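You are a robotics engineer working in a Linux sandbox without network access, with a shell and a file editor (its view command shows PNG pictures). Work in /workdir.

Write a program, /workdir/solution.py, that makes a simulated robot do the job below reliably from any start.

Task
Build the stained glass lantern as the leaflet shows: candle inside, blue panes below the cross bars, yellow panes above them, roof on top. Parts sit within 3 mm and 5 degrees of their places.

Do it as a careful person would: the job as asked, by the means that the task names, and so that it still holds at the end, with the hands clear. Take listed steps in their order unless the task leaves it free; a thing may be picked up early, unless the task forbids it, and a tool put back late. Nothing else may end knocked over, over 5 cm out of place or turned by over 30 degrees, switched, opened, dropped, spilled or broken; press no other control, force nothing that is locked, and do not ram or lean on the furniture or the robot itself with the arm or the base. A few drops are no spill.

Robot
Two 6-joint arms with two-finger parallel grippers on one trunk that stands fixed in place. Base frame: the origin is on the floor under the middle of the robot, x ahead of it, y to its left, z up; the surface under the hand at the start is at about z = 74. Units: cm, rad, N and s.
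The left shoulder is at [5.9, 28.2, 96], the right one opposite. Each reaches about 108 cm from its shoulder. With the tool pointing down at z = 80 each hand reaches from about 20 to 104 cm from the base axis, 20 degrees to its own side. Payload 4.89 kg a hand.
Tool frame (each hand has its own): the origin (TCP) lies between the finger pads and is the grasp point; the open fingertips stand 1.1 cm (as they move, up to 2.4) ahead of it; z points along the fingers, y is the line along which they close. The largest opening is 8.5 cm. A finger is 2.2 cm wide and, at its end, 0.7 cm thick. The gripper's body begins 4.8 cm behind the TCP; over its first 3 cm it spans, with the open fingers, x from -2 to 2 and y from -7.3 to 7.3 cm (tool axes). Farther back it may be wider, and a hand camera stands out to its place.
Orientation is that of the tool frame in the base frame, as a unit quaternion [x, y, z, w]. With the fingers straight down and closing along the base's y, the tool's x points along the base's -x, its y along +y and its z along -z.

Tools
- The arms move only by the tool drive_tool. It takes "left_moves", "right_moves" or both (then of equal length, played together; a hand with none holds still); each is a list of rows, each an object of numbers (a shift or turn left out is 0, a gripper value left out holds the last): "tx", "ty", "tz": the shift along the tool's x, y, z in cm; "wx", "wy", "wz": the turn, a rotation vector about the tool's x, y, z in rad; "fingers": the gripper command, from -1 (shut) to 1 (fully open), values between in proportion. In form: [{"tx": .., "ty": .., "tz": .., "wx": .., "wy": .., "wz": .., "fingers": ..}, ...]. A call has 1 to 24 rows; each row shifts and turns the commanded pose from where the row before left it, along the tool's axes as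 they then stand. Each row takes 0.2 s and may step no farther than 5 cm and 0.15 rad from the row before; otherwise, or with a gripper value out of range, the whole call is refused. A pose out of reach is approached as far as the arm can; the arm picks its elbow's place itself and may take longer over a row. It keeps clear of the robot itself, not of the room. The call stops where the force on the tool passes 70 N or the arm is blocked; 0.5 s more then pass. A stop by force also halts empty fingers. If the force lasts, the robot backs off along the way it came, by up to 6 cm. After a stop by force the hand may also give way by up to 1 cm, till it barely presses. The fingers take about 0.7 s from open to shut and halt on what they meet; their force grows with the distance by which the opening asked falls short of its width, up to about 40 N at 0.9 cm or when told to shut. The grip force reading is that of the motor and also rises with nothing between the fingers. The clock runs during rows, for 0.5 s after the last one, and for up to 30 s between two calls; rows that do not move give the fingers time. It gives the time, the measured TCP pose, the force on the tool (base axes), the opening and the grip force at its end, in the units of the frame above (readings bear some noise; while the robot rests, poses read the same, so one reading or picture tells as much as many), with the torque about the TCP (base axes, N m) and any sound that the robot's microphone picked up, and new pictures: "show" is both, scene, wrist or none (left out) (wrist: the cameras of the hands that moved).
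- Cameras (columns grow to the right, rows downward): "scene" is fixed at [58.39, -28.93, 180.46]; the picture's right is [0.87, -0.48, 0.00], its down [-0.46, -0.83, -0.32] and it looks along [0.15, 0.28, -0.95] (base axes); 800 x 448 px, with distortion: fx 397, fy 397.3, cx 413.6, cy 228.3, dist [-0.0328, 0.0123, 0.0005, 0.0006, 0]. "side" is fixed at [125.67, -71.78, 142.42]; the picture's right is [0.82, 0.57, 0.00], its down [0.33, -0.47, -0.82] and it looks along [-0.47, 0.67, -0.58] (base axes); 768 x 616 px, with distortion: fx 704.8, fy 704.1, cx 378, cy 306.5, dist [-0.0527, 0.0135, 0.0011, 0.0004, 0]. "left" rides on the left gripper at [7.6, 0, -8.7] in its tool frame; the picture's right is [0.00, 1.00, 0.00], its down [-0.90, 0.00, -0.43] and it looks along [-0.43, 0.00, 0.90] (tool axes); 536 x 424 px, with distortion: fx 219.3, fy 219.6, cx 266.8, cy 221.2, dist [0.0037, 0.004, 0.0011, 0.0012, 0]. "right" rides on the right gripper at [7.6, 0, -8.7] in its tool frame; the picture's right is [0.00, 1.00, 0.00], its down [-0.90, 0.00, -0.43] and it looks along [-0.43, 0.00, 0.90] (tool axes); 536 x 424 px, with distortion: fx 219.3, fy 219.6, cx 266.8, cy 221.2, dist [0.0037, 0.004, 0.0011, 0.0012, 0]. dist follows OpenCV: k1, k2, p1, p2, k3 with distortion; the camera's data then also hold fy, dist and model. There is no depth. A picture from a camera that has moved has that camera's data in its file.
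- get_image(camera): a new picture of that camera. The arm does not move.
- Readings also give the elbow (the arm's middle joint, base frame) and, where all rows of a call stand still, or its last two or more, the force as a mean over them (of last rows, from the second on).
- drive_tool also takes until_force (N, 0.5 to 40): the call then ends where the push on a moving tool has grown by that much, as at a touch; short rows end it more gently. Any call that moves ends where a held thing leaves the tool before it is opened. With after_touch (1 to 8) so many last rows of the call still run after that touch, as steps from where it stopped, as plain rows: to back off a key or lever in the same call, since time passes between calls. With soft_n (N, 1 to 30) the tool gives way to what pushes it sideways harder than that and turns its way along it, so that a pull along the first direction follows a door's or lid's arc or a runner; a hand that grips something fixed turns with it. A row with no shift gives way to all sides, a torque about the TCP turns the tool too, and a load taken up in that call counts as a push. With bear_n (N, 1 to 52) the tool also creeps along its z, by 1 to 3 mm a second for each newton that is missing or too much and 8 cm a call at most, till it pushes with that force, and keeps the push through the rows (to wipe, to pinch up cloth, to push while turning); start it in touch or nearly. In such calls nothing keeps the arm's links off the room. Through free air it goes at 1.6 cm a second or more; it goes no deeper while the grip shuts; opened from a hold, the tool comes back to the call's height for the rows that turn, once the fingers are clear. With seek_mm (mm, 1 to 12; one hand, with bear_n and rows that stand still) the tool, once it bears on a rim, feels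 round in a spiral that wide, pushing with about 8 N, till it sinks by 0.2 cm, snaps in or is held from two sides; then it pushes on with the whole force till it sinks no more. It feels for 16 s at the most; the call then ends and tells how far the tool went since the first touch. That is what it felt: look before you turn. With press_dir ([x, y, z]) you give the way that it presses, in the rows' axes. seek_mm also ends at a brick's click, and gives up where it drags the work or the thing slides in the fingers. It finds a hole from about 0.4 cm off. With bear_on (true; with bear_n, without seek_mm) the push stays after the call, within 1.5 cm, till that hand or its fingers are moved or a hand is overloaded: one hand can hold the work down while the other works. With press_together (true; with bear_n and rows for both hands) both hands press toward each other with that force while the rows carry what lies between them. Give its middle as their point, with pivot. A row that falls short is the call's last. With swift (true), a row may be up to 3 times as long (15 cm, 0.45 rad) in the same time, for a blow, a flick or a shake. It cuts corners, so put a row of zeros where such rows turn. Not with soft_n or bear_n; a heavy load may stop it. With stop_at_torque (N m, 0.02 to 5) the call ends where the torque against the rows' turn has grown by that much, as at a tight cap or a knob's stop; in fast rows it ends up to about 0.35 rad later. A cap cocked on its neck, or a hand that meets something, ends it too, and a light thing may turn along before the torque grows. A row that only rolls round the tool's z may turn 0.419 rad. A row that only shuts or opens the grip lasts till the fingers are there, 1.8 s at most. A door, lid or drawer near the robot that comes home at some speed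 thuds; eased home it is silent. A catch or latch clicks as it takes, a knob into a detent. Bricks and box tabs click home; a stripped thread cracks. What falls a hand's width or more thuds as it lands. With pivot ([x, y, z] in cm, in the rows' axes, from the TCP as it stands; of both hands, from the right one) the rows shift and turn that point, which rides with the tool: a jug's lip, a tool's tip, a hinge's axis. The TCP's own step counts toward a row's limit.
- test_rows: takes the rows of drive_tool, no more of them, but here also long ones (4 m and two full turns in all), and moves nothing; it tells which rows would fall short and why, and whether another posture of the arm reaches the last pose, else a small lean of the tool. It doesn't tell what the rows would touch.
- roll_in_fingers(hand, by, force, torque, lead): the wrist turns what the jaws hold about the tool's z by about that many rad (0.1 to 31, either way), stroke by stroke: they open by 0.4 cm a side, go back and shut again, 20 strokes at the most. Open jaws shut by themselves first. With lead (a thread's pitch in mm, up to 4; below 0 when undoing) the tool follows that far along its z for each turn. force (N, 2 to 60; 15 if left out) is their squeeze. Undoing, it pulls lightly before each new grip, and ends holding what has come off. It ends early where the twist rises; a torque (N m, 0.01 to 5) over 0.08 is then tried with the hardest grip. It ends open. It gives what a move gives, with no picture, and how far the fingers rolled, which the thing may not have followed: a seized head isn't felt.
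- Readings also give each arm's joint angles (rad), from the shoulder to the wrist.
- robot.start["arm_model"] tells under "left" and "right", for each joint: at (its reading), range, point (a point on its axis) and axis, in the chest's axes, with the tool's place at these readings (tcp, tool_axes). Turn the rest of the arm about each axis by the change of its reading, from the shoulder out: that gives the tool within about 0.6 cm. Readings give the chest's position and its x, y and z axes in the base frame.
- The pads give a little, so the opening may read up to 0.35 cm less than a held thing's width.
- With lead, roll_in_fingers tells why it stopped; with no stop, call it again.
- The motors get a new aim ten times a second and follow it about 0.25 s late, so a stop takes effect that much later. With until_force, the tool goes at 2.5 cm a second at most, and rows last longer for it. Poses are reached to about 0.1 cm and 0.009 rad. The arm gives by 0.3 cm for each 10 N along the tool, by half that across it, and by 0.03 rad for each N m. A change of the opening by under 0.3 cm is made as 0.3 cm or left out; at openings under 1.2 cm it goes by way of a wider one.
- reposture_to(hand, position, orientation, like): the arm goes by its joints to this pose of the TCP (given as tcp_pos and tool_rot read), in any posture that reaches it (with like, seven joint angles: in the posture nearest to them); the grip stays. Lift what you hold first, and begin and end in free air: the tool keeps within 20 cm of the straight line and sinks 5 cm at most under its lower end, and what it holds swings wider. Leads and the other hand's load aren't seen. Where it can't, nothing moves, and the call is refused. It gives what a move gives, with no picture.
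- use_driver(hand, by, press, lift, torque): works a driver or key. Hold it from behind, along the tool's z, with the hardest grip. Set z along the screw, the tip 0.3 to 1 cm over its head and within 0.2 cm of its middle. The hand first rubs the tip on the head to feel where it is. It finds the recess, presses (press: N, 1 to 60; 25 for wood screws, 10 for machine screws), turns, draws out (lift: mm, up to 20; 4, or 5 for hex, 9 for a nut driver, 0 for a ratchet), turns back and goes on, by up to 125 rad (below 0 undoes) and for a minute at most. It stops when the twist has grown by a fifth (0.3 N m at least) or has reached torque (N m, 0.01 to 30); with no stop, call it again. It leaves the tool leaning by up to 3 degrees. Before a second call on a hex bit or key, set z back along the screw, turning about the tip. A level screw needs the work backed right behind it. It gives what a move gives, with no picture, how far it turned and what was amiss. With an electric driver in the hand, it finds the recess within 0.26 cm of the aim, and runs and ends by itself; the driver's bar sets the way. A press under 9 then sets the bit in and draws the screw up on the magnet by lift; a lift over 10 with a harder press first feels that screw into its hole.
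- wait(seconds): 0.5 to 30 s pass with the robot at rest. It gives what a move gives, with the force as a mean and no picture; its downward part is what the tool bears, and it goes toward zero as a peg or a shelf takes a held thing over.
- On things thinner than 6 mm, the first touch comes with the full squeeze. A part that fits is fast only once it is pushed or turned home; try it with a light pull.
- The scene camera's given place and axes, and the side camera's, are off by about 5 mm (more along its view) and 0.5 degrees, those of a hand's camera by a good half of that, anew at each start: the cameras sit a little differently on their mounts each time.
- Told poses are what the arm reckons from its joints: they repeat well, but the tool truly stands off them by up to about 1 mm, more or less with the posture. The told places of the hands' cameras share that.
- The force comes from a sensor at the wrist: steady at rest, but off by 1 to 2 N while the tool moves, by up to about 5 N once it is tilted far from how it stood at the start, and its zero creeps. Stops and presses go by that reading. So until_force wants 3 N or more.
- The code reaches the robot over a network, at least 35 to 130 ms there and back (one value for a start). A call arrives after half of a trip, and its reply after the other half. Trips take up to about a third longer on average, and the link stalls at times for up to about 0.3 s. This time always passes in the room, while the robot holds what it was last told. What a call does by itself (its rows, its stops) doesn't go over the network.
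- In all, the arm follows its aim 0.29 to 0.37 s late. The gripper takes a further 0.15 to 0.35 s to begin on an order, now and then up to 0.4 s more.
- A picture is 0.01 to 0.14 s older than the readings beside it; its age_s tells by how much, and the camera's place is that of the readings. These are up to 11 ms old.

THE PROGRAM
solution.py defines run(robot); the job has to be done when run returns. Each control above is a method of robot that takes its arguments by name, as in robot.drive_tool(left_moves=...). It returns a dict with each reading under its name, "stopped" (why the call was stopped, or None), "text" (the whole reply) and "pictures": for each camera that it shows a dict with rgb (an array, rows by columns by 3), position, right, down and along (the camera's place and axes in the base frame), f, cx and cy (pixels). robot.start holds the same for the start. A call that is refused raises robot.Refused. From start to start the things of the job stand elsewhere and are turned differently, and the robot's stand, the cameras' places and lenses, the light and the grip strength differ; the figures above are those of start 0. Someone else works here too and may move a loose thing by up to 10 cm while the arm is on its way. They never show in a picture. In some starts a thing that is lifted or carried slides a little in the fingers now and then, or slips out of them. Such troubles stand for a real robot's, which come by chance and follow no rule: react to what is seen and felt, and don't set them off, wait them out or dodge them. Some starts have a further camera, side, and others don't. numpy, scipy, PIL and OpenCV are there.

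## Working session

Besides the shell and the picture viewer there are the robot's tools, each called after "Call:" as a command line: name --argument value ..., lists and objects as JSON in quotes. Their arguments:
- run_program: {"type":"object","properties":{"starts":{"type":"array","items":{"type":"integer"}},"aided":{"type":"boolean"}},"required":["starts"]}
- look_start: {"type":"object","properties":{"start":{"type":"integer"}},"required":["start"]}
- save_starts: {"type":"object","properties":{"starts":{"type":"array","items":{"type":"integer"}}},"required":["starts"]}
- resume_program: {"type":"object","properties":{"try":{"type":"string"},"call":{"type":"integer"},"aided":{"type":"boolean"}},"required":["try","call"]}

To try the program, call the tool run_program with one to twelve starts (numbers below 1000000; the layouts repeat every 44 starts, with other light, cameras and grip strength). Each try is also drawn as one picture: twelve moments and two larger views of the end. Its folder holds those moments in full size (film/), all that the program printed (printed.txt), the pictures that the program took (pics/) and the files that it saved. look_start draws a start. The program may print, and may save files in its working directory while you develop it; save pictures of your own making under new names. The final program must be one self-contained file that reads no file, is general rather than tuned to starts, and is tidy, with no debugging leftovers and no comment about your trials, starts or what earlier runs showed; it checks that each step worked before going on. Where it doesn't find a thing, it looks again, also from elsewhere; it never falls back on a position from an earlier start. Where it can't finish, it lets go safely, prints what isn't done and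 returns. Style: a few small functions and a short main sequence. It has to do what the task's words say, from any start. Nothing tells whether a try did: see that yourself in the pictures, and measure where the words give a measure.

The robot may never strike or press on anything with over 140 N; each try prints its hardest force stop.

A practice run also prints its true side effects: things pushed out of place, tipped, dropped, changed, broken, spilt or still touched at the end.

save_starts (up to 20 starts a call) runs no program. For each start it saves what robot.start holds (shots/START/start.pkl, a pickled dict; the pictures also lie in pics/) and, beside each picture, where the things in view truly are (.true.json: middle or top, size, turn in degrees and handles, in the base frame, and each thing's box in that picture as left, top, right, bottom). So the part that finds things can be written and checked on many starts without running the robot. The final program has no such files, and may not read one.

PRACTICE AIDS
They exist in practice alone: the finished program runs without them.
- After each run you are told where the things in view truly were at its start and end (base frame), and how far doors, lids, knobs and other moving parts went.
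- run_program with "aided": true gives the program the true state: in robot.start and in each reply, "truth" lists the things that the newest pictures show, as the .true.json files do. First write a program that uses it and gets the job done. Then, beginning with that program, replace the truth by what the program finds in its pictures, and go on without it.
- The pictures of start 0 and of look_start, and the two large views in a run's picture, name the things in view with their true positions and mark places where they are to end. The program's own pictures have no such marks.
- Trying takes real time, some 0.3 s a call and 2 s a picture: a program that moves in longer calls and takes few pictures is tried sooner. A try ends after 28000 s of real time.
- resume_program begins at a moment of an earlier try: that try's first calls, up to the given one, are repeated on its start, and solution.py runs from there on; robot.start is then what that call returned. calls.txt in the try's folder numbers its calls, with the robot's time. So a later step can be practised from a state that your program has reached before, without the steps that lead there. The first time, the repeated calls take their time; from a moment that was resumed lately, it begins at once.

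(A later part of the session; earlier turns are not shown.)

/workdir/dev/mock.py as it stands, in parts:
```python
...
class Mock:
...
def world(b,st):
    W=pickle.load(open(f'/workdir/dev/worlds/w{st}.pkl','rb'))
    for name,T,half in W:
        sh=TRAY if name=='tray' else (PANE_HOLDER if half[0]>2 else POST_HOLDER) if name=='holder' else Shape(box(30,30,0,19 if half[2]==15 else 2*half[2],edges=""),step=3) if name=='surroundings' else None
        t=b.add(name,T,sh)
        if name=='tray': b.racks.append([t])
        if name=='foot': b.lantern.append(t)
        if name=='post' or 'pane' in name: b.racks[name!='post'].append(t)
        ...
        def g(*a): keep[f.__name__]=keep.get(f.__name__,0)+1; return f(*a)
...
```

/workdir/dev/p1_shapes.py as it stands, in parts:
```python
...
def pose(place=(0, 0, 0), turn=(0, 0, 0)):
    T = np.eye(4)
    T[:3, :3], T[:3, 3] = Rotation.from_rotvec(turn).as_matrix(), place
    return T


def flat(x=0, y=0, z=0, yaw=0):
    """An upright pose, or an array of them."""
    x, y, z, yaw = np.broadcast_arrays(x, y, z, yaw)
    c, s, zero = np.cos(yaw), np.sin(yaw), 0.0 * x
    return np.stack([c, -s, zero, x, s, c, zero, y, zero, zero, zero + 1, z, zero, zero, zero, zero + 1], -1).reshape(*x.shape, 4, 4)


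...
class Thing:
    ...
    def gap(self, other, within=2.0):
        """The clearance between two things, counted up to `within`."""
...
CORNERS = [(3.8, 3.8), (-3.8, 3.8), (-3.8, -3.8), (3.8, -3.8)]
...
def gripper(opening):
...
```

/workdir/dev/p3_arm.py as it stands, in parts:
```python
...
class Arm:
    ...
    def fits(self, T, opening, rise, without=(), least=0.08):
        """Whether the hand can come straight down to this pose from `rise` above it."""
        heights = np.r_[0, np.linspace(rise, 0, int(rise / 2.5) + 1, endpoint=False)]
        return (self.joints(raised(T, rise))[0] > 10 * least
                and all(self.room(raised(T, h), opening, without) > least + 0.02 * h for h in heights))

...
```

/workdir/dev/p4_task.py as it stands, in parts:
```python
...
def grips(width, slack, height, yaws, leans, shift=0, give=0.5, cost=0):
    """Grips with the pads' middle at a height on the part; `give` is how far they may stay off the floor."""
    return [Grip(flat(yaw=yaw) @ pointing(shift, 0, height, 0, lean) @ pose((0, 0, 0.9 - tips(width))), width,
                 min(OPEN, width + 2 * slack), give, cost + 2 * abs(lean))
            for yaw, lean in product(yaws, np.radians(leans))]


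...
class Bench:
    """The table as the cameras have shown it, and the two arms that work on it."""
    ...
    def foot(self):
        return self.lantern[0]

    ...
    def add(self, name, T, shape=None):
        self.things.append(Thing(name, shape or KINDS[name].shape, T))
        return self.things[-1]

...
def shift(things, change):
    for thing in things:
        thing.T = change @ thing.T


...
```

View /tmp/a.png

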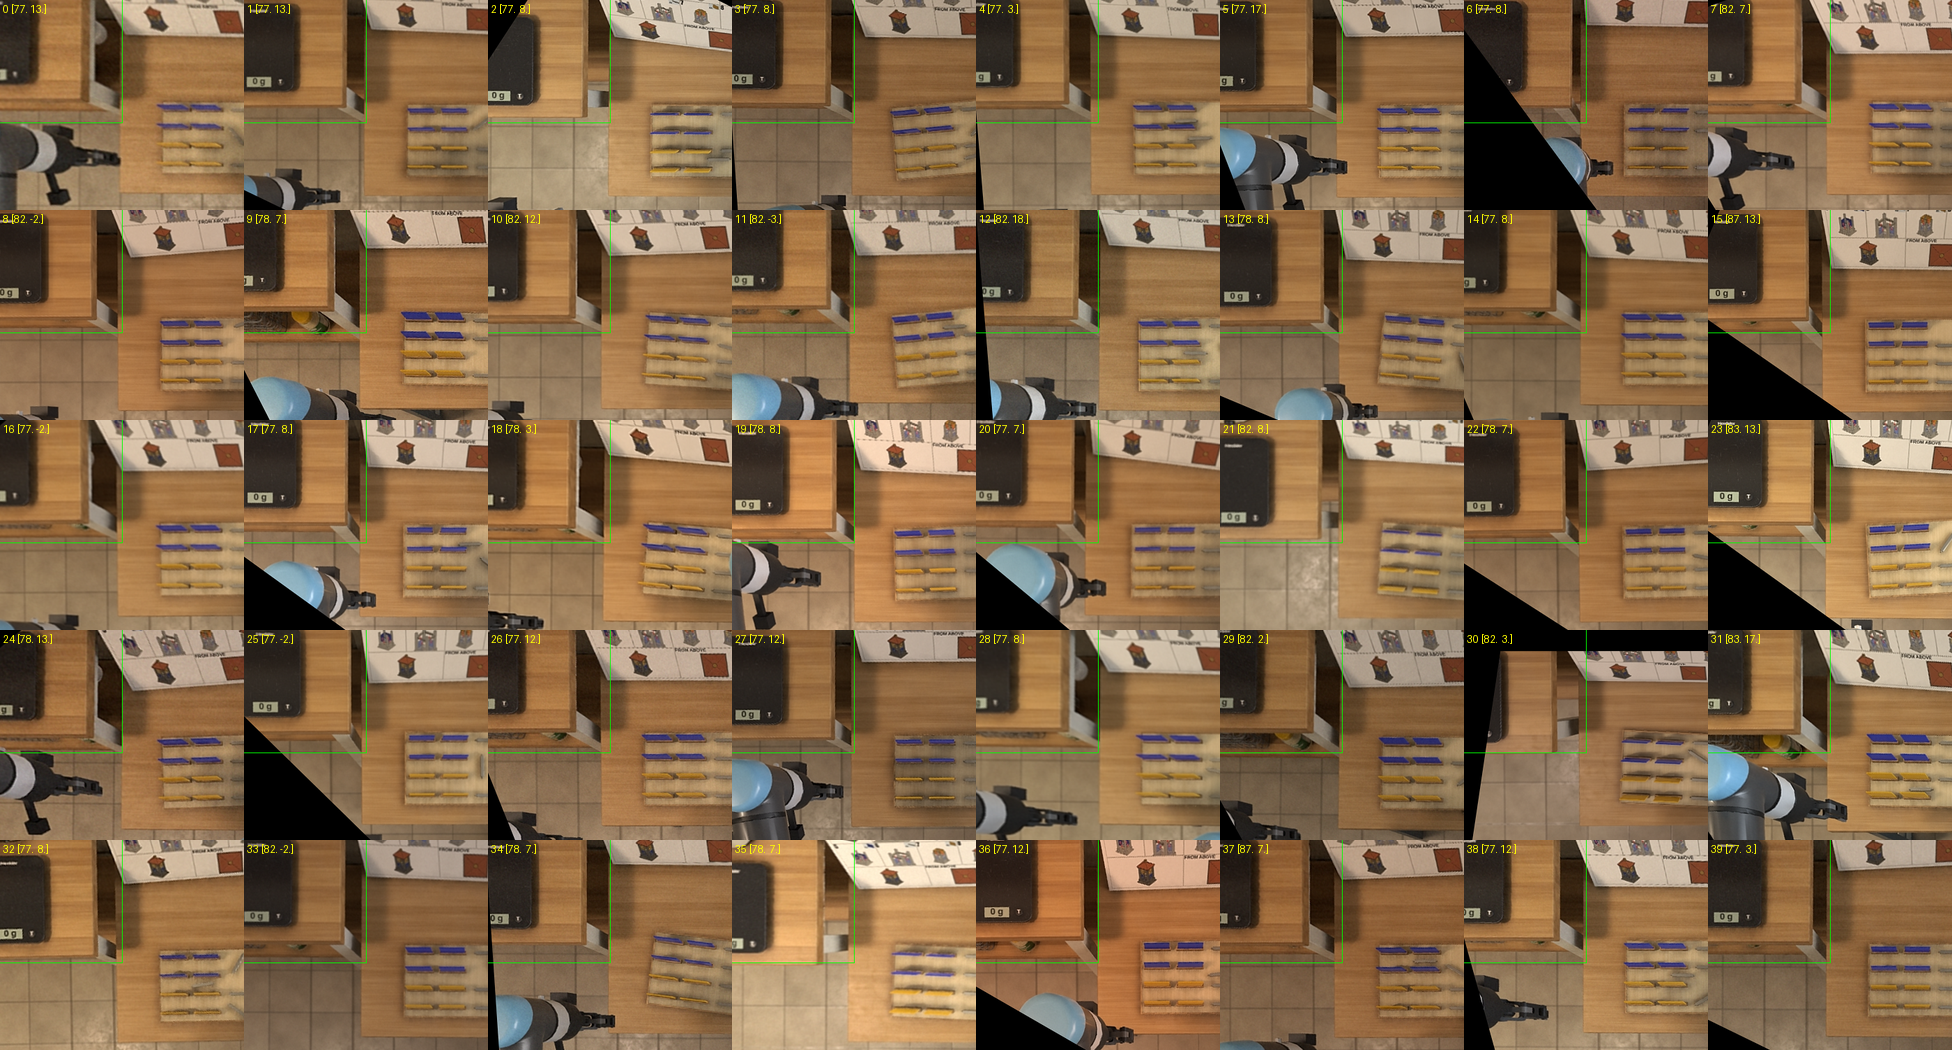

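```bash
cd /workdir/dev; cat > g1.py <<'E'
from mock import *
def H(g,o,back=0): return Thing('h',gripper(o),g.T@pose((0,0,-back)))
R=[(0,-.4,4.3),(0,-.8,4.3),(0,-.8,4.9),(-7,0,4.9),(-7,-.3,4.9),(-12,0,4.9),(-12,.5,4.9)]
print(R)
b=Bench(Mock()); world(b,1)
for x,y in CORNERS: b.lantern.append(b.add('post',b.foot.T@flat(x,y,.8)))
shift(b.lantern,flat(75,-15,74)@inv(b.foot.T)); b.things[:]=b.lantern
print([[int(b.right.fits(b.foot.T@flat(0,3.8,z)@grips(.3,.75,h,[0],[l],s)[0].T,1.3,5)) for z in(3.2,9.6)] for l,s,h in R])
for lean in (25,30,35,40,45):
  for sh,h in ((2.7,4.3),(3.1,4.3),(2.7,3.1),(3.1,3.1)):
    g1=grips(.3,.75,h,[0],[-lean],-sh)[0]; row=[]
    for l,s,h2 in R:
        g2=grips(.3,.75,h2,[np.pi],[l],s)[0]
        row.append(min(min(H(g1,.3).gap(H(g2,1.8,k)),H(g1,1.8,k).gap(H(g2,.3))) for k in (0,1,3)))
    print(lean,sh,h,np.array(row).round(1))
E
python g1.py
```

```text
[(0, -0.4, 4.3), (0, -0.8, 4.3), (0, -0.8, 4.9), (-7, 0, 4.9), (-7, -0.3, 4.9), (-12, 0, 4.9), (-12, 0.5, 4.9)]
[[1, 1], [1, 1], [1, 1], [1, 1], [0, 1], [0, 1], [0, 1]]
25 2.7 4.3 [-1.3 -1.3 -0.9 -1.2 -1.  -0.5 -0.8]
25 3.1 4.3 [-1.3 -1.3 -1.3 -0.9 -0.6 -0.3 -0.6]
25 2.7 3.1 [-1.2 -1.1 -1.3 -1.2 -0.9 -0.2 -0.6]
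25 3.1 3.1 [-1.1 -1.3 -1.3 -0.8 -0.5  0.2 -0.3]
30 2.7 4.3 [-1.2 -1.3 -0.9 -0.3 -0.2  0.1 -0.2]
30 3.1 4.3 [-1.3 -0.9 -0.7 -0.2 -0.1  0.4  0. ]
30 2.7 3.1 [-1.  -0.8 -0.9 -0.2  0.1  0.5  0.3]
30 3.1 3.1 [-0.8 -0.4 -0.5  0.2  0.4  0.8  0.5]
35 2.7 4.3 [-0.7 -0.3 -0.3  0.1  0.3  0.   0. ]
35 3.1 4.3 [-0.3  0.1  0.1  0.4  0.6  0.4  0. ]
35 2.7 3.1 [-0.4 -0.2  0.1  0.6  0.7  0.5  0.3]
35 3.1 3.1 [-0.2  0.1  0.3  0.8  1.   0.8  0.5]
40 2.7 4.3 [0.2 0.5 0.5 0.1 0.3 0.  0. ]
40 3.1 4.3 [0.5 0.8 0.8 0.4 0.6 0.3 0. ]
40 2.7 3.1 [0.3 0.6 0.8 0.5 0.7 0.6 0.3]
40 3.1 3.1 [0.6 1.  1.1 0.7 1.  0.8 0.5]
45 2.7 4.3 [0.4 0.7 0.8 0.1 0.4 0.  0. ]
45 3.1 4.3 [0.7 1.  1.  0.4 0.7 0.3 0. ]
45 2.7 3.1 [0.5 0.8 1.  0.5 0.7 0.6 0.3]
45 3.1 3.1 [0.8 1.1 1.4 0.8 0.9 0.8 0.6]
```

```bash
cd /workdir/dev; wc -l p*.py mock.py; cat p0_head.py p1_shapes.py
```

```text
   32 p0_head.py
  183 p1_shapes.py
  267 p2_vision.py
  204 p3_arm.py
  313 p4_task.py
  438 p5_build.py
   61 mock.py
 1498 total
"""Builds the stained glass lantern.

Every part has a small solid model. The models are found in the hand cameras' pictures, and the
same models serve to plan grips and free paths. The right hand does the assembly; the left hand
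brings what lies out of its reach and watches each fit from the side. Units: cm, rad, N.
"""
from collections import namedtuple
from contextlib import contextmanager, suppress
from functools import cached_property, lru_cache
from itertools import islice, product, takewhile

import cv2
import numpy as np
from numpy.linalg import inv, norm
from scipy.ndimage import map_coordinates
from scipy.sparse.csgraph import dijkstra
from scipy.spatial.transform import Rotation

TABLE = 74.0
QUARTER = np.pi / 2
GREY, DARK, WHITE, BRASS, COPPER, BLUE, YELLOW, PLY, STEEL = range(9)
BLUER = {GREY: 1, DARK: 1, WHITE: 1, BRASS: -1, COPPER: -1, BLUE: 1, YELLOW: -1, PLY: 1}  # than the wood around


class Setback(Exception):
    """A step did not work out; it may be tried again."""


class Lost(Setback):
    """Something is not where it was; the table has to be looked over anew."""


# ---------------------------------------------------------------- poses and solids

def pose(place=(0, 0, 0), turn=(0, 0, 0)):
    T = np.eye(4)
    T[:3, :3], T[:3, 3] = Rotation.from_rotvec(turn).as_matrix(), place
    return T


def flat(x=0, y=0, z=0, yaw=0):
    """An upright pose, or an array of them."""
    x, y, z, yaw = np.broadcast_arrays(x, y, z, yaw)
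    c, s, zero = np.cos(yaw), np.sin(yaw), 0.0 * x
    return np.stack([c, -s, zero, x, s, c, zero, y, zero, zero, zero + 1, z, zero, zero, zero, zero + 1], -1).reshape(*x.shape, 4, 4)


def around(T, pivot, shifts, turns):
    """The pose shifted over a level grid and turned about an upright through the pivot."""
    x, y, yaw = (a.ravel() for a in np.meshgrid(shifts, shifts, turns))
    return flat(x + pivot[0], y + pivot[1], 0, yaw) @ flat(-pivot[0], -pivot[1]) @ T


def carry(T, points):
    return points @ T[:3, :3].T + T[:3, 3]


def turn_of(T):
    return Rotation.from_matrix(T[:3, :3]).as_rotvec()


def unit(v):
    return v / np.maximum(norm(v, axis=-1, keepdims=True), 1e-9)


def box(hx, hy, z0, z1, x=0, y=0, top=None, **looks):
    """A box between two heights; top = (hx, hy, x, y) gives it another upper face."""
    corners = np.array([[1, -1], [1, 1], [-1, 1], [-1, -1]])
    tx, ty, *middle = top or (hx, hy, x, y)
    return dict(low=np.c_[corners * (hx, hy) + (x, y), [z0] * 4],
                high=np.c_[corners * (tx, ty) + middle, [z1] * 4], **looks)


def drum(radius, z0, z1, sides=24, **looks):
    a = np.arange(sides) * 2 * np.pi / sides
    circle = radius * np.c_[np.cos(a), np.sin(a)]
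    return dict(low=np.c_[circle, [z0] * sides], high=np.c_[circle, [z1] * sides], **looks)


class Shape:
    """Convex solids, with points along their edges and on their faces.

    A solid's "edges" names those that show well in pictures (low, high, side), "colour" its
    colour class; a "hollow" one is a recess, of which only the rim counts.
    """

    def __init__(self, *solids, step=0.4):
        planes, edges, spots = [], [], []
        for solid in solids:
            low, high, shown = solid["low"], solid["high"], solid.get("edges", "low high side")
            sides = unit(np.cross(np.roll(low, -1, 0) - low, high - low))
            up, round_ = np.array([0, 0, 1.0]), len(low) > 4
            if not solid.get("hollow"):
                normals = np.vstack([sides, up, -up])
                planes.append(np.c_[normals, (normals * np.vstack([low, high[0], low[0]])).sum(1)])
            for i, side in enumerate(sides):
                j = (i + 1) % len(low)
                for name, a, b, one, other in (("low", low[i], low[j], side, -up),
                                               ("high", high[i], high[j], 0.01 * side - up if solid.get("hollow") else side, up),
                                               ("side", low[i], high[i], side, sides[i - 1])):
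                    count = max(1 + (len(low) == 4), round(norm(b - a) / step))
                    outline = solid.get("outline", False) or (round_ and name == "side")
                    along = unit(b - a) * (-1 if np.cross(one, other) @ (b - a) < 0 else 1)
                    edges += [[*(a + (b - a) * (k + 0.5) / count), *along, *one, *other, name in shown, outline,
                               BLUER.get(solid.get("colour"), 0)] for k in range(count)]
                if "colour" in solid and i % max(1, len(low) // 8) == 0:
                    for u, v in product((0.2, 0.5, 0.8)[round_:3 - round_], (0.25, 0.7)):
                        foot, head = low[i] + u * (low[j] - low[i]), high[i] + u * (high[j] - high[i])
                        spots.append([*(foot + v * (head - foot)), *side, solid["colour"]])
                    for face, normal in ((high, up), (low, -up)):
                        spots.append([*(0.7 * face[i] + 0.3 * face.mean(0)), *normal, solid["colour"]])
        self.planes, self.starts = np.vstack(planes), np.cumsum([0] + [len(p) for p in planes[:-1]])
        self.corners = [np.vstack([s["low"], s["high"]]) for s in solids if not s.get("hollow")]
        edges = np.array(edges)
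        self.points = np.vstack([edges[:, :3], *self.corners])
        self.edges = edges[(edges[:, 12] > 0) & (self.distance(edges[:, :3]) > -0.03)]
        spots = np.array(spots).reshape(-1, 7)
        self.spots = spots[self.distance(spots[:, :3] + 0.05 * spots[:, 3:6]) > 0]
        self.middle = (self.points.min(0) + self.points.max(0)) / 2
        self.half = np.ptp(self.points, axis=0) / 2
        self.radius = norm(self.half)

    def distance(self, points):
        """How far the points lie outside the shape, at least."""
        beyond = points @ self.planes[:, :3].T - self.planes[:, 3]
        return np.maximum.reduceat(beyond, self.starts, axis=1).min(1)

    def hides(self, eye, points, swell):
        """Which lines of sight from the eye to the points pass through the swollen shape."""
        room = self.planes[:, 3] + swell - self.planes[:, :3] @ eye
        rate = (points - eye) @ self.planes[:, :3].T + 1e-12
        enter = np.maximum.reduceat(np.where(rate < 0, room / rate, 0), self.starts, axis=1)
        leave = np.minimum.reduceat(np.where(rate > 0, room / rate, 1), self.starts, axis=1)
        return ((enter < leave) & (leave * norm(points - eye, axis=1)[:, None] > 2)).any(1)

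    def facing(self, edges, eyes):
        """Which edge points each eye can see, and which way round those on the outline run."""
        one, other = (eyes @ edges[:, k:k + 3].T > (edges[:, :3] * edges[:, k:k + 3]).sum(1) for k in (6, 9))
        return np.where(edges[:, 13] > 0, one ^ other, one | other), one.astype(np.float32) - other


class Thing:
    def __init__(self, name, shape, T):
        self.name, self.shape, self.T = name, shape, T

    @property
    def middle(self):
        return carry(self.T, self.shape.middle)

    @property
    def bottom(self):
        return (self.shape.points @ self.T[2, :3]).min() + self.T[2, 3]

    @property
    def top(self):
        return (self.shape.points @ self.T[2, :3]).max() + self.T[2, 3]

    def gap(self, other, within=2.0):
        """The clearance between two things, counted up to `within`."""
        least = within
        if norm(self.middle - other.middle) < self.shape.radius + other.shape.radius + within:
            for a, b in ((self, other), (other, self)):
                points = carry(inv(b.T) @ a.T, a.shape.points)
                points = points[(abs(points - b.shape.middle) < b.shape.half + within).all(1)]
                least = b.shape.distance(points).min(initial=least)
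        return least


# ---------------------------------------------------------------- the parts and the gripper

CORNERS = [(3.8, 3.8), (-3.8, 3.8), (-3.8, -3.8), (3.8, -3.8)]
SIDES = [(3.8, 0, QUARTER), (0, 3.8, 0), (-3.8, 0, QUARTER), (0, -3.8, 0)]
FLOOR = 0.6
PANE_SLOTS = list(product((-7.8, -2.6, 2.6, 7.8), (0, 9.2)))
POST_SLOTS = list(product((-6, 1), (-10.8, -4)))

FOOT = Shape(box(5.8, 5.8, 0, 0.7, edges="high", colour=DARK),
             *[box(1.13, 1.13, 0.7, 3.0, x, y, edges="side") for x, y in CORNERS],
             *[box(half, half, 2, z, x, y, edges="high", hollow=True) for x, y in CORNERS for half, z in ((1.13, 3.2), (0.71, 3.05))],
             *[box(*((0.8, 2.67) if x else (2.67, 0.8)), 0.7, 3.14, x, y, edges="high") for x, y, _ in SIDES],
             drum(2.54, 0.7, 3.2, 32, edges="high"), drum(2.06, 2, 3.2, 32, edges="high", hollow=True))
SLEEVE = Shape(drum(2.0, 0, 2.8, colour=BRASS), drum(1.74, 2, 2.8, edges="high", hollow=True))
CANDLE = Shape(drum(1.69, 0, 4.6, colour=WHITE), drum(0.4, 4.6, 6.4, 8, edges=""))
POST = Shape(box(0.7, 0.7, 0, 15, colour=STEEL),
             *[box(*half, 0, 15, edges="side") for half in ((0.701, 0.24), (0.24, 0.701))])
BAR = Shape(box(2.9, 0.45, 0, 1.0, colour=GREY), *[box(0.29, 0.15, 0, 1.0, x, outline=True) for x in (-3.16, 3.16)], step=0.3)
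PANES = {colour: Shape(box(3.45, 0.15, 0, 5.4, outline=True, colour=colour)) for colour in (BLUE, YELLOW)}
ROOF = Shape(box(4.9, 4.9, 0, 1.15, edges=""), box(5.42, 5.42, 1.15, 4.0, top=(0.9, 0.9, 0, 0), edges="low side", colour=COPPER),
             drum(1.05, 4.0, 6.3, edges="high"))
TRAY = Shape(box(10.1, 13.6, 0, FLOOR, edges=""), box(10.1, 13.6, 0, 0.75, edges="high", colour=PLY, hollow=True),
             *[box(0.2, 14, 0, 0.95, x, 0, edges="") for x in (-10.3, 10.3)],
             *[box(10.1, 0.2, 0, 0.95, 0, y, edges="") for y in (-13.8, 13.8)], step=0.6)
PLATE, TOWER = Shape(box(5.8, 5.8, 0, 0.8)), Shape(box(4.6, 4.6, 0, 16))
PANE_HOLDER = Shape(box(3.85, 0.5, 0, 1.4, edges="high side"))
POST_HOLDER = Shape(box(1.19, 1.19, 0, 2.05, edges="high side"), box(0.77, 0.77, 1, 2.05, edges="high", hollow=True))


def tips(opening):
    """How far the fingertips stand ahead of the TCP."""
    return np.interp(opening, [0, 1.5, 3, 4.5, 6, 7.3, 8.5], [2.4, 2.4, 2.33, 2.17, 1.9, 1.55, 1.1])


@lru_cache(None)
def gripper(opening):
    end, solids = tips(opening), []
    for side in (-1, 1):
        pad = side * opening / 2
        solids += [box(1.1, 0.35, end - 0.7, end, 0, pad + side * 0.35),
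                   box(1.1, 0.68, end - 3.75, end - 0.7, 0, pad + side * 0.68),
                   box(1.5, 1.55, end - 4.4, end - 3.4, 0, pad + side * 1.55, top=(1.45, 0.7, 0, pad + side * 0.7)),
                   box(2.0, 3.3, -7.0, end - 4.4, 0, side * (3.2 + opening / 10), top=(2.0, 1.6, 0, pad + side * 1.6))]
    return Shape(*solids, box(2.0, 6.5, -9, -7), box(2.0, 4.0, -7, -4.8), drum(3.8, -18, -8.5, 8), drum(5.4, -30, -18, 8),
                 box(1.4, 1.7, -12.7, -8.7, -3.9), box(3.2, 1.7, -13, -8.4, 6.9), step=0.8)
```

```bash
cd /workdir/dev; cat p5_build.py
```

```text
# ---------------------------------------------------------------- taking, passing and setting down

def hover(part, grip):
    """How far above its grip the hand stands when the fingers are just over the part."""
    return part.top - Thing("hand", gripper(grip.width), part.T @ grip.T).bottom + 1.5


def present_grip(arm):
    return Grip(inv(arm.hold), arm.width, max(1.3, arm.width + 1), 0, 0)


def takes(bench, arm, part):
    """The grips by which the arm can take the part as it lies, the best first."""
    lowest = min(part.bottom + 0.2, part.top - 0.4)
    for grip in sorted(KINDS[part.name].grips, key=lambda grip: grip.cost + 0.2 * abs(split(part.T @ grip.T)[5])):
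        T = part.T @ grip.T
        if abs(T[2, 1]) < 0.1 and T[2, 2] < -0.55:
            lack = max(0, lowest - Thing("hand", gripper(grip.width), T).bottom)
            grip = grip._replace(T=inv(part.T) @ raised(T, lack))
            if lack <= grip.give and arm.fits(part.T @ grip.T, grip.opening, hover(part, grip), [part]):
                yield grip


def shut(arm, grip):
    """Shuts the fingers; opens them again unless they find the grip's width."""
    arm.grip(0)
    found = -min(0.35, grip.width / 2) < arm.opening - grip.width < 0.08
    if not found:
        arm.grip(grip.opening)
    return found


def grasp(bench, arm, part, wanted):
    """Shuts the fingers on the part by a wanted grip, after a look from right above it."""
    for _ in range(3):
        grip = next(filter(wanted, takes(bench, arm, part)), None)
        if not grip:
            raise Setback(f"the {arm.side} hand cannot take the {part.name}")
        arm.travel(raised(part.T @ grip.T, hover(part, grip)), grip.opening)
        expected = part.T
        if not locate(bench, part, [arm.look()]):
            bench.miss(part)
        if norm(part.T - expected) < 0.5 and arm.fits(part.T @ grip.T, grip.opening, 0, [part], 0):
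            break
    goal = part.T @ grip.T
    arm.settle(raised(goal, hover(part, grip) - 0.7), np.zeros(3), (grip.opening - grip.width) / 8)
    if arm.lower([(raised(goal, 0.8), 0.5), (goal, 0.25)], 6) < 0.25 and shut(arm, grip):
        return grip
    arm.move(raised(goal, hover(part, grip)), 1)
    raise Setback(f"the {arm.side} hand missed the {part.name}")


def take_hold(arm, part, grip):
    """The pads square the part up; along them it stays where it was."""
    hold = inv(grip.T)
    hold[[0, 2], 3] = (inv(arm.T) @ part.T)[[0, 2], 3]
    arm.held, arm.hold, arm.width = part, hold, arm.opening


def pick(bench, arm, part, wanted):
    grip = grasp(bench, arm, part, wanted)
    bench.group(part).remove(part)
    take_hold(arm, part, grip)
    arm.follow(between(arm.aim, raised(arm.aim, 3.2), 0.8))


def release(arm, rise):
    arm.held = None
    arm.grip(max(1.3, arm.width + 1))
    arm.follow(between(arm.aim, raised(arm.aim, 1), 0.5) + between(raised(arm.aim, 1), raised(arm.aim, rise), 2))


def drawn_back(T, distance=8):
    return T @ pose((0, 0, -distance))


def meeting(bench, part, left, right):
    """A pose in the air at which both hands can hold the part, by the left's and the right's grip, or None."""
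    across, up = unit(right.T[:3, 2] - left.T[:3, 2]), -unit(right.T[:3, 2] + left.T[:3, 2])
    between_hands = np.eye(4)
    between_hands[:3, :3] = np.cross(across, up), across, up
    between_hands = between_hands @ pose(-(left.T + right.T)[:3, 3] / 2)
    for z, y, x, yaw in product((11, 16, 21, 26), (18, 12, 24, 6), (-5, -10, 0), (0, -0.35, 0.35)):
        T = flat(bench.trays[1].T[0, 3] + x, bench.foot.T[1, 3] + y, TABLE + z, yaw) @ between_hands
        if (all(arm.joints(drawn_back(T @ grip.T, back))[0] > 2 and arm.room(drawn_back(T @ grip.T, back), grip.opening, [arm.other, part]) > 1.6
                for back in (0, 8) for arm, grip in ((bench.right, right), (bench.left, left)))
                and all(thing is part or Thing("load", part.shape, T).gap(thing) > 1.6 for thing in bench.things)):
            return T


def relay(bench, part, giver, given, wanted):
    """The hand-overs [(pose, grip)] that bring the part from this hand and grip to a wanted grip of the right hand."""
    taker, holding = giver.other, giver.hand(given.T, given.opening)
    for taken in sorted(KINDS[part.name].grips, key=lambda grip: grip.cost):
        if abs(taken.T[:3, 2] @ given.T[:3, 2] - 0.35) < 0.5 and holding.gap(taker.hand(taken.T, taken.opening)) > 0.35:
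            onward = relay(bench, part, taker, taken, wanted) if taker is bench.left else []
            if onward or (taker is bench.right and wanted(taken)):
                place = meeting(bench, part, *(given, taken)[::1 if taker is bench.right else -1])
                if place is not None:
                    return [(place, taken), *onward]
    return []


def hand_over(bench, giver, place, grip):
    taker, part = giver.other, giver.held
    if giver.room(place @ inv(giver.hold), loaded=True) < 1.5:
        bench.park(taker)
    giver.travel(place @ inv(giver.hold))
    goal = part.T @ grip.T
    taker.travel(drawn_back(goal), grip.opening)
    DBG.note(" hand over", part.name, "to", taker.side, "at", part.middle, DBG.error(part))  #D
    DBG.shot("pass " + part.name, [taker.look()], [part], bench)  #D
    taker.move(drawn_back(goal, 5), 1)
    if not (taker.drive(between(taker.aim, goal, 0.4), until_force=6) and shut(taker, grip)):
        taker.move(drawn_back(goal), 1)
        raise Setback(f"the {taker.side} hand could not take the {part.name} over")
    take_hold(taker, part, grip)
    giver.held = None
    giver.grip(max(1.3, giver.width + 1))
    giver.move(drawn_back(giver.aim), 1)
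    taker.check_hold()


def set_down(arm, spot):
    part, goal = arm.held, spot @ inv(arm.hold)
    arm.travel(raised(goal, 2))
    for _ in range(3):
        if arm.lower([(raised(goal, -0.4), 0.2)]) < 0.7:
            break
    part.T = spot
    release(arm, hover(part, present_grip(arm)))


def spots(bench, part):
    """Free places to stand the part on, the handiest first."""
    room, near = Shape(box(*part.shape.half[:2] + 1.2, 0.3, 2 * part.shape.half[2])), (bench.foot.middle + bench.trays[1].middle) / 2
    for point in sorted(bench.area(1.5, 9, 14, 14), key=lambda p: norm(p - part.middle) / 2 + norm(p - near)):
        for yaw in np.arange(8) * np.pi / 4:
            probe = Thing(part.name, room, flat(*point, yaw))
            if all(thing is part or probe.gap(thing, 0.1) > 0.05 for thing in bench.things):
                yield Thing(part.name, part.shape, probe.T)


def restage(bench, parts, wanted, planned=()):
    """Stands one of the parts up where the right hand can take it by a wanted grip, even beside the planned things."""
    for part, arm in product(parts, (bench.right, bench.left)):
        bench.park(arm.other)
        grips = list(takes(bench, arm, part))

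        def serves(grip, spot):
            return arm.fits(spot.T @ grip.T, grip.opening, 5, [part], 0.1)

        with bench.imagining(list(planned)):
            spot = next((spot for spot in islice(spots(bench, part), 1500 * bool(grips))
                         if any(serves(grip, spot) for grip in grips) and any(map(wanted, takes(bench, bench.right, spot)))), None)
        if spot:
            DBG.note(" restage", part.name, part.middle, "by", arm.side, "to", spot.T[:3, 3], turn_of(spot.T)[2:])  #D
            pick(bench, arm, part, lambda grip: serves(grip, spot))
            set_down(arm, spot.T)
            return bench.park(bench.left)
    raise Setback(f"no hand can take a {parts[0].name}")


def put_away(bench, arm):
    """Stands what the hand holds on a free spot."""
    part, grip = arm.held, present_grip(arm)
    bench.park(arm.other)
    for spot in islice(spots(bench, part), 1500):
        if arm.fits(raised(spot.T @ grip.T, 0.6), grip.opening, 5) and any(takes(bench, bench.right, spot)):
            return set_down(arm, spot.T)
    raise Setback(f"there is no room to put the {part.name} down")


# ---------------------------------------------------------------- bringing the foot within reach

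def slide(start, end):
    """Upright poses a centimetre apart."""
    return [T @ DOWN for T in between(start @ DOWN, end @ DOWN, 1, 0.08)]


def foot_path(bench):
    """A way between the trays to the nearest place where the right hand can reach all round the lantern."""
    foot = bench.foot.T

    def clearance(T):
        return min(Thing("foot", PLATE, T).gap(tray) for tray in bench.trays)

    def length(a, b):
        return norm((b - a)[..., :2, 3], axis=-1) + 6 * norm((b - a)[..., :2, 0], axis=-1)

    poses = around(foot, foot[:, 3], np.arange(-24, 24.1, 1), np.arange(-6, 7) * 0.13)
    sites = poses[(norm(poses[:, :2, 3] - bench.right.base[:2], axis=1) < REACH - 1.5) & (poses[:, 0, 3] > bench.trays[0].T[0, 3] - 8)]
    least = min(0.4, clearance(foot) - 0.15)
    for site in islice((T for T in sites[np.argsort(length(foot, sites))] if clearance(T) > 0.8), 3):
        for via in poses[np.argsort(length(foot, poses) + length(poses, site) + 0.01 * length(foot, poses))][:4000]:
            if clearance(via) > least and all(clearance(T) > least for T in slide(foot, via) + slide(via, site)):
                return slide(foot, via) + slide(via, site)
    raise Setback("there is no way to bring the foot within reach")


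def clear_way(bench, path):
    """Moves the parts that lie in the foot's way or could not be taken beside the finished lantern."""
    planned = [Thing("site", PLATE, T) for T in path] + [Thing("site", TOWER, path[-1])]
    for part in [part for name, kind in KINDS.items() if kind.steady for part in bench.loose(name)]:
        def takeable():
            return any(next(takes(bench, arm, part), None) for arm in (bench.right, bench.left))

        with bench.imagining(planned):
            hemmed_in = part.gap(planned[-1], 7) < 7 and not takeable()
        if (hemmed_in and takeable()) or (len(path) > 1 and min(map(part.gap, planned)) < 0.6):
            restage(bench, [part], lambda grip: grip.cost < 1.5, planned)


def fetch_foot(bench):
    """Slides the foot nearer if the right arm could not build on it where it stands."""
    for _ in range(4):
        if norm(bench.foot.T[:2, 3] - bench.right.base[:2]) < REACH:
            return clear_way(bench, [bench.foot.T])
        path = foot_path(bench)
        clear_way(bench, path)
        for share, arm in product((1, 0.6, 0.3), (bench.right, bench.left)):
            way = path[:1 + int(share * len(path))]

            def reaches(grip):
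                return all(arm.fits(T @ grip.T, grip.opening, 5, [*bench.lantern, arm.other]) for T in way[::-3])

            bench.park(arm.other)
            if any(map(reaches, takes(bench, arm, bench.foot))):
                grasp(bench, arm, bench.foot, reaches)
                DBG.note(" drag", bench.foot.middle, "to", way[-1][:3, 3], "turn", turn_of(way[-1] @ inv(bench.foot.T))[2:], arm.side, len(way))  #D
                hold, arm.width = inv(bench.foot.T) @ arm.aim, arm.opening
                arm.drive([T @ hold for T in way], until_force=25)
                shift(bench.lantern, arm.T @ inv(hold) @ inv(bench.foot.T))
                shift(bench.lantern, flat(*bench.foot.T[:2, 3], TABLE, turn_of(bench.foot.T)[2]) @ inv(bench.foot.T))
                release(arm, 5)
                break
        bench.park(bench.left)
        foot_views(bench)
    raise Setback("the foot cannot be brought within reach")


# ---------------------------------------------------------------- fitting the parts

def landing(bench, seat, grip):
    """The part's pose on the foot, at a turn that lets the right hand lower it there by this grip, or None."""
    targets = [seat.T @ flat(yaw=yaw) for yaw in np.arange(0, 6.28, KINDS[seat.name].turn or np.pi / 6)]
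    for target in sorted(targets, key=lambda T: abs(split(bench.foot.T @ T @ grip.T)[5])):
        if grip.T[2, 2] < -0.85 and bench.right.fits(bench.foot.T @ target @ grip.T, max(1.3, grip.width + 1), seat.entry - seat.T[2, 3] + 1.5,
                                                     [bench.left, *bench.loose(seat.name)]):
            return target


def watch(bench, point, stations):
    """Brings the left camera to see the point about along the right hand's closing line, clear of that hand's stations."""
    left, right = bench.left, bench.right
    line, options = np.arctan2(*right.T[1::-1, 1]), []
    for bearing, rise, distance, roll in product(np.arange(0.6, 2.7, 0.2), (0.55, 0.75, 1.0), (20, 24, 29), (0, np.pi)):
        T = flat(*point, bearing + np.pi) @ pose(turn=(0, rise - QUARTER, 0)) @ DOWN @ pose(turn=(0, 0, np.pi - roll))
        T = T @ pose((0, 0, -distance), (0, 0.2, 0)) @ pose(-CAMERA)
        aside = np.arcsin(abs(np.sin(bearing - line)))
        options.append((aside + rise + distance / 20 + 0.3 * abs(bearing - 1.9) + 0.1 * roll, len(options), T))
    with bench.imagining([right.hand(T, OPEN / 2) for T in stations]):
        goal = next((T for _, _, T in sorted(options) if left.room(T, OPEN) > 1.9), None)
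    if goal is None:
        raise Setback("the left camera finds no place to watch from")
    left.travel(goal, OPEN)


def side_view(bench):
    """A picture from the left camera, with the camera's pose set right by the lantern in it."""
    view = bench.left.look()
    changes = [view.T @ pose((x, y, 0)) @ inv(view.T) for x, y in ((0.25, 0), (-0.25, 0), (0, 0.25), (0, -0.25))]
    score = best_fit([view], changes, MOUNT * 0.6, None, bench.frame, [view], bench.things)
    DBG.note("  side s %.2f" % score, (inv(view.told @ view.arm.mount) @ view.T)[:3, 3])  #D
    return view if score > BORNE_OUT else bench.miss(bench.foot)


def measure(bench):
    """Measures the lantern and the part in the right hand against each other, from both cameras."""
    arm, part = bench.right, bench.right.held
    own = arm.look()
    if part.name != "roof" and not locate(bench, bench.foot, [own], 0.6):
        bench.miss(bench.foot)
    views, pads, size = [own, side_view(bench)], arm.T @ pose((0, 0, tips(arm.width) - 0.9)), part.shape.radius
    before = part.T  #D
    slides = np.array(list(product(np.arange(-7, 8) * 0.16, repeat=3)))
    changes = np.array([pads @ pose((x, 0, z), (0, turn / size, 0)) @ inv(pads) for x, z, turn in slides])
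    rating = Search(views, []).rate(part.shape, changes @ part.T, 1) * (1 - 0.1 * norm(slides, axis=1))
    in_hand = np.array([0.06, 0.01, 0.06, 0.002, 0.04 / size, 0.002])
    score = best_fit([part], changes[peaks(rating, slides, 8, 0.3)], in_hand, pads, [part], views, bench.things)
    fit([*bench.frame, part], views, [Play(bench.lantern, 0.1 * LEVEL, flat(*bench.foot.middle)), Play([part], in_hand, pads),
                                      Play(views[:1], MOUNT / 10), Play(views[1:], MOUNT / 3)], bench.things, (1.5, 1.5))
    DBG.note("  measure", part.name, "s %.2f" % score, (inv(pads) @ part.T @ inv(before) @ pads)[:3, 3], turn_of(inv(pads) @ part.T @ inv(before) @ pads)[1:2], DBG.error(part), DBG.error(bench.foot))  #D
    DBG.shot("measure " + part.name, views, [*bench.frame, part], bench)  #D
    arm.hold = inv(arm.T) @ part.T
    if score < BORNE_OUT / 2:
        raise Setback(f"the {part.name} is not to be seen in the hand")


def insert(bench, seat):
    """Lowers the part in the right hand into its seat, feeling for the way in, and lets go."""
    arm, part, depth = bench.right, bench.right.held, seat.entry - seat.T[2, 3]
    target = landing(bench, seat, present_grip(arm))
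    if target is None:
        raise Setback(f"the {part.name} cannot be fitted as it is held")

    def tool(height, nudge=(0, 0)):
        return bench.foot.T @ flat(*nudge, height) @ target @ inv(arm.hold)

    if arm.room(tool(depth + 1.5)) < arm.room(tool(depth + 1.5), without=[bench.left]):
        bench.park(bench.left)
    arm.travel(tool(depth + 1.5))
    watch(bench, carry(bench.foot.T, np.array([*seat.T[:2, 3] / 2, max(5, seat.entry - 2)])), [tool(h) for h in (0, depth / 2, depth + 6)])
    for attempt, nudge in enumerate(NUDGES):
        if attempt % 3 == 0:
            arm.move(tool(depth + 1.5), 1)
            measure(bench)
        arm.settle(tool(depth + 0.5, nudge), arm.hold[:3, 3], 0.06)
        for force in (4, 8, 16):
            height = arm.T[2, 3] - tool(0)[2, 3]
            legs = [(tool(h, nudge), step) for h, step in ((depth - 0.7, 0.15), (0.5, 0.5), (-0.9, 0.15)) if h < min(height, depth)]
            left = arm.lower(legs, force) - 0.9
            DBG.note("  lowered", part.name, "left %.2f of %.2f" % (left, depth), nudge, force, arm.force)  #D
            if left < 0.12 or (force > 4 and depth - 0.3 < left < depth + 0.3):
                break
        if left < min(1.3, 0.55 * depth):
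            part.T = bench.foot.T @ target
            bench.lantern.append(part)
            return release(arm, hover(part, present_grip(arm)))
        arm.move(tool(depth + 0.9, nudge), 0.8)
    raise Setback(f"the {part.name} does not go in")


def press_home(bench):
    """Presses on the part just fitted with the fingertips, which tells whether it stands at its height."""
    arm, part = bench.right, bench.lantern[-1]
    arm.grip(max(0, arm.width - 1.4))
    top = next(T for T in between(arm.aim, raised(arm.aim, -9), 0.04) if arm.hand(T).gap(part) < 0)
    for force in (4, 10, 20):
        left = arm.lower([(raised(top, -0.9), 0.15)], force) - 0.9
        DBG.note("  pressed", part.name, "left %.2f" % left, force, arm.force, DBG.error(part))  #D
        if left < 0.15:
            break
    arm.move(raised(top, 1.5), 0.8)
    DBG.shot("seated " + part.name, [bench.left.look()], [part], bench)  #D
    DBG.note("  seated", part.name, DBG.error(part))  #D
    arm.move(raised(top, max(thing.top for thing in bench.lantern) - part.top + 3), 2)
    if abs(left) > 0.6:
        bench.lantern.remove(part)
        bench.miss(part)


def fetch(bench, seat):
    """Gets a part for the seat into the right hand, by a grip that can fit it: directly, or by way of the left hand."""
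    def wanted(grip):
        return landing(bench, seat, grip) is not None

    parts = sorted(bench.loose(seat.name), key=lambda part: norm(part.middle - bench.right.base))
    if not parts:
        raise Lost(f"no {seat.name} is to be seen")
    for _ in range(3):
        for part in parts * (not bench.held):
            if any(map(wanted, takes(bench, bench.right, part))):
                DBG.note("install", part.name, part.middle, "to", seat.T[:3, 3])  #D
                return pick(bench, bench.right, part, wanted)
        if not KINDS[seat.name].steady:
            return pass_on(bench, parts, wanted)
        restage(bench, parts, wanted)
    raise Setback(f"the {seat.name} cannot be brought within reach")


def pass_on(bench, parts, wanted):
    """Passes one of the parts from hand to hand until the right hand has it by a wanted grip."""
    for arm, part in product((bench.left, bench.right), parts):
        def leads_on(grip):
            return relay(bench, part, arm, grip, wanted)

        if not bench.held:
            bench.park(arm.other)
            if any(map(leads_on, takes(bench, arm, part))):
                DBG.note("install", part.name, part.middle, "by", arm.side)  #D
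                pick(bench, arm, part, leads_on)
        for place, grip in leads_on(present_grip(arm)) if arm.held is part else ():
            hand_over(bench, bench.left if bench.left.held else bench.right, place, grip)
            if bench.right.held:
                return
    raise Setback(f"no hand can bring a {parts[0].name}")


def install(bench, seat):
    for arm in (bench.left, bench.right):
        if arm.held and KINDS[arm.held.name].steady:
            put_away(bench, arm)
    if not bench.left.held:
        bench.park(bench.left)
    if len(bench.lantern) == 1:
        fetch_foot(bench)
    fetch(bench, seat)
    insert(bench, seat)
    press_home(bench)


def persist(bench, step, *details):
    """Tries a step several times; whenever something is lost, the table is surveyed first."""
    for _ in range(7):
        try:
            if not bench.sure:
                survey(bench)
            return step(bench, *details)
        except (Setback, bench.left.robot.Refused) as setback:
            DBG.note("SETBACK", setback)  #D
            bench.sure, trouble = bench.sure and not isinstance(setback, Lost), setback
    raise Setback(trouble)


def clear_hands(bench):
    """Puts down what is held and takes both hands away from the work."""
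    for arm in (bench.left, bench.right)[:2 * len(bench.racks)]:
        with suppress(Setback):
            if arm.held:
                put_away(bench, arm)
            bench.park(arm)


def run(robot):
    bench = Bench(robot)
    try:
        persist(bench, fetch_foot)
        for step in LEAFLET:
            for seat in sorted(step, key=lambda seat: -norm((bench.foot.T @ seat.T)[:3, 3] - bench.left.base)):
                persist(bench, install, seat)
        print("The lantern is built.")
    except Setback as trouble:
        undone = [seat.name for step in LEAFLET for seat in step][max(0, len(bench.lantern) - 1):]
        print(f"Stopped: {trouble}. Not fitted: {', '.join(undone)}.")
    clear_hands(bench)
```

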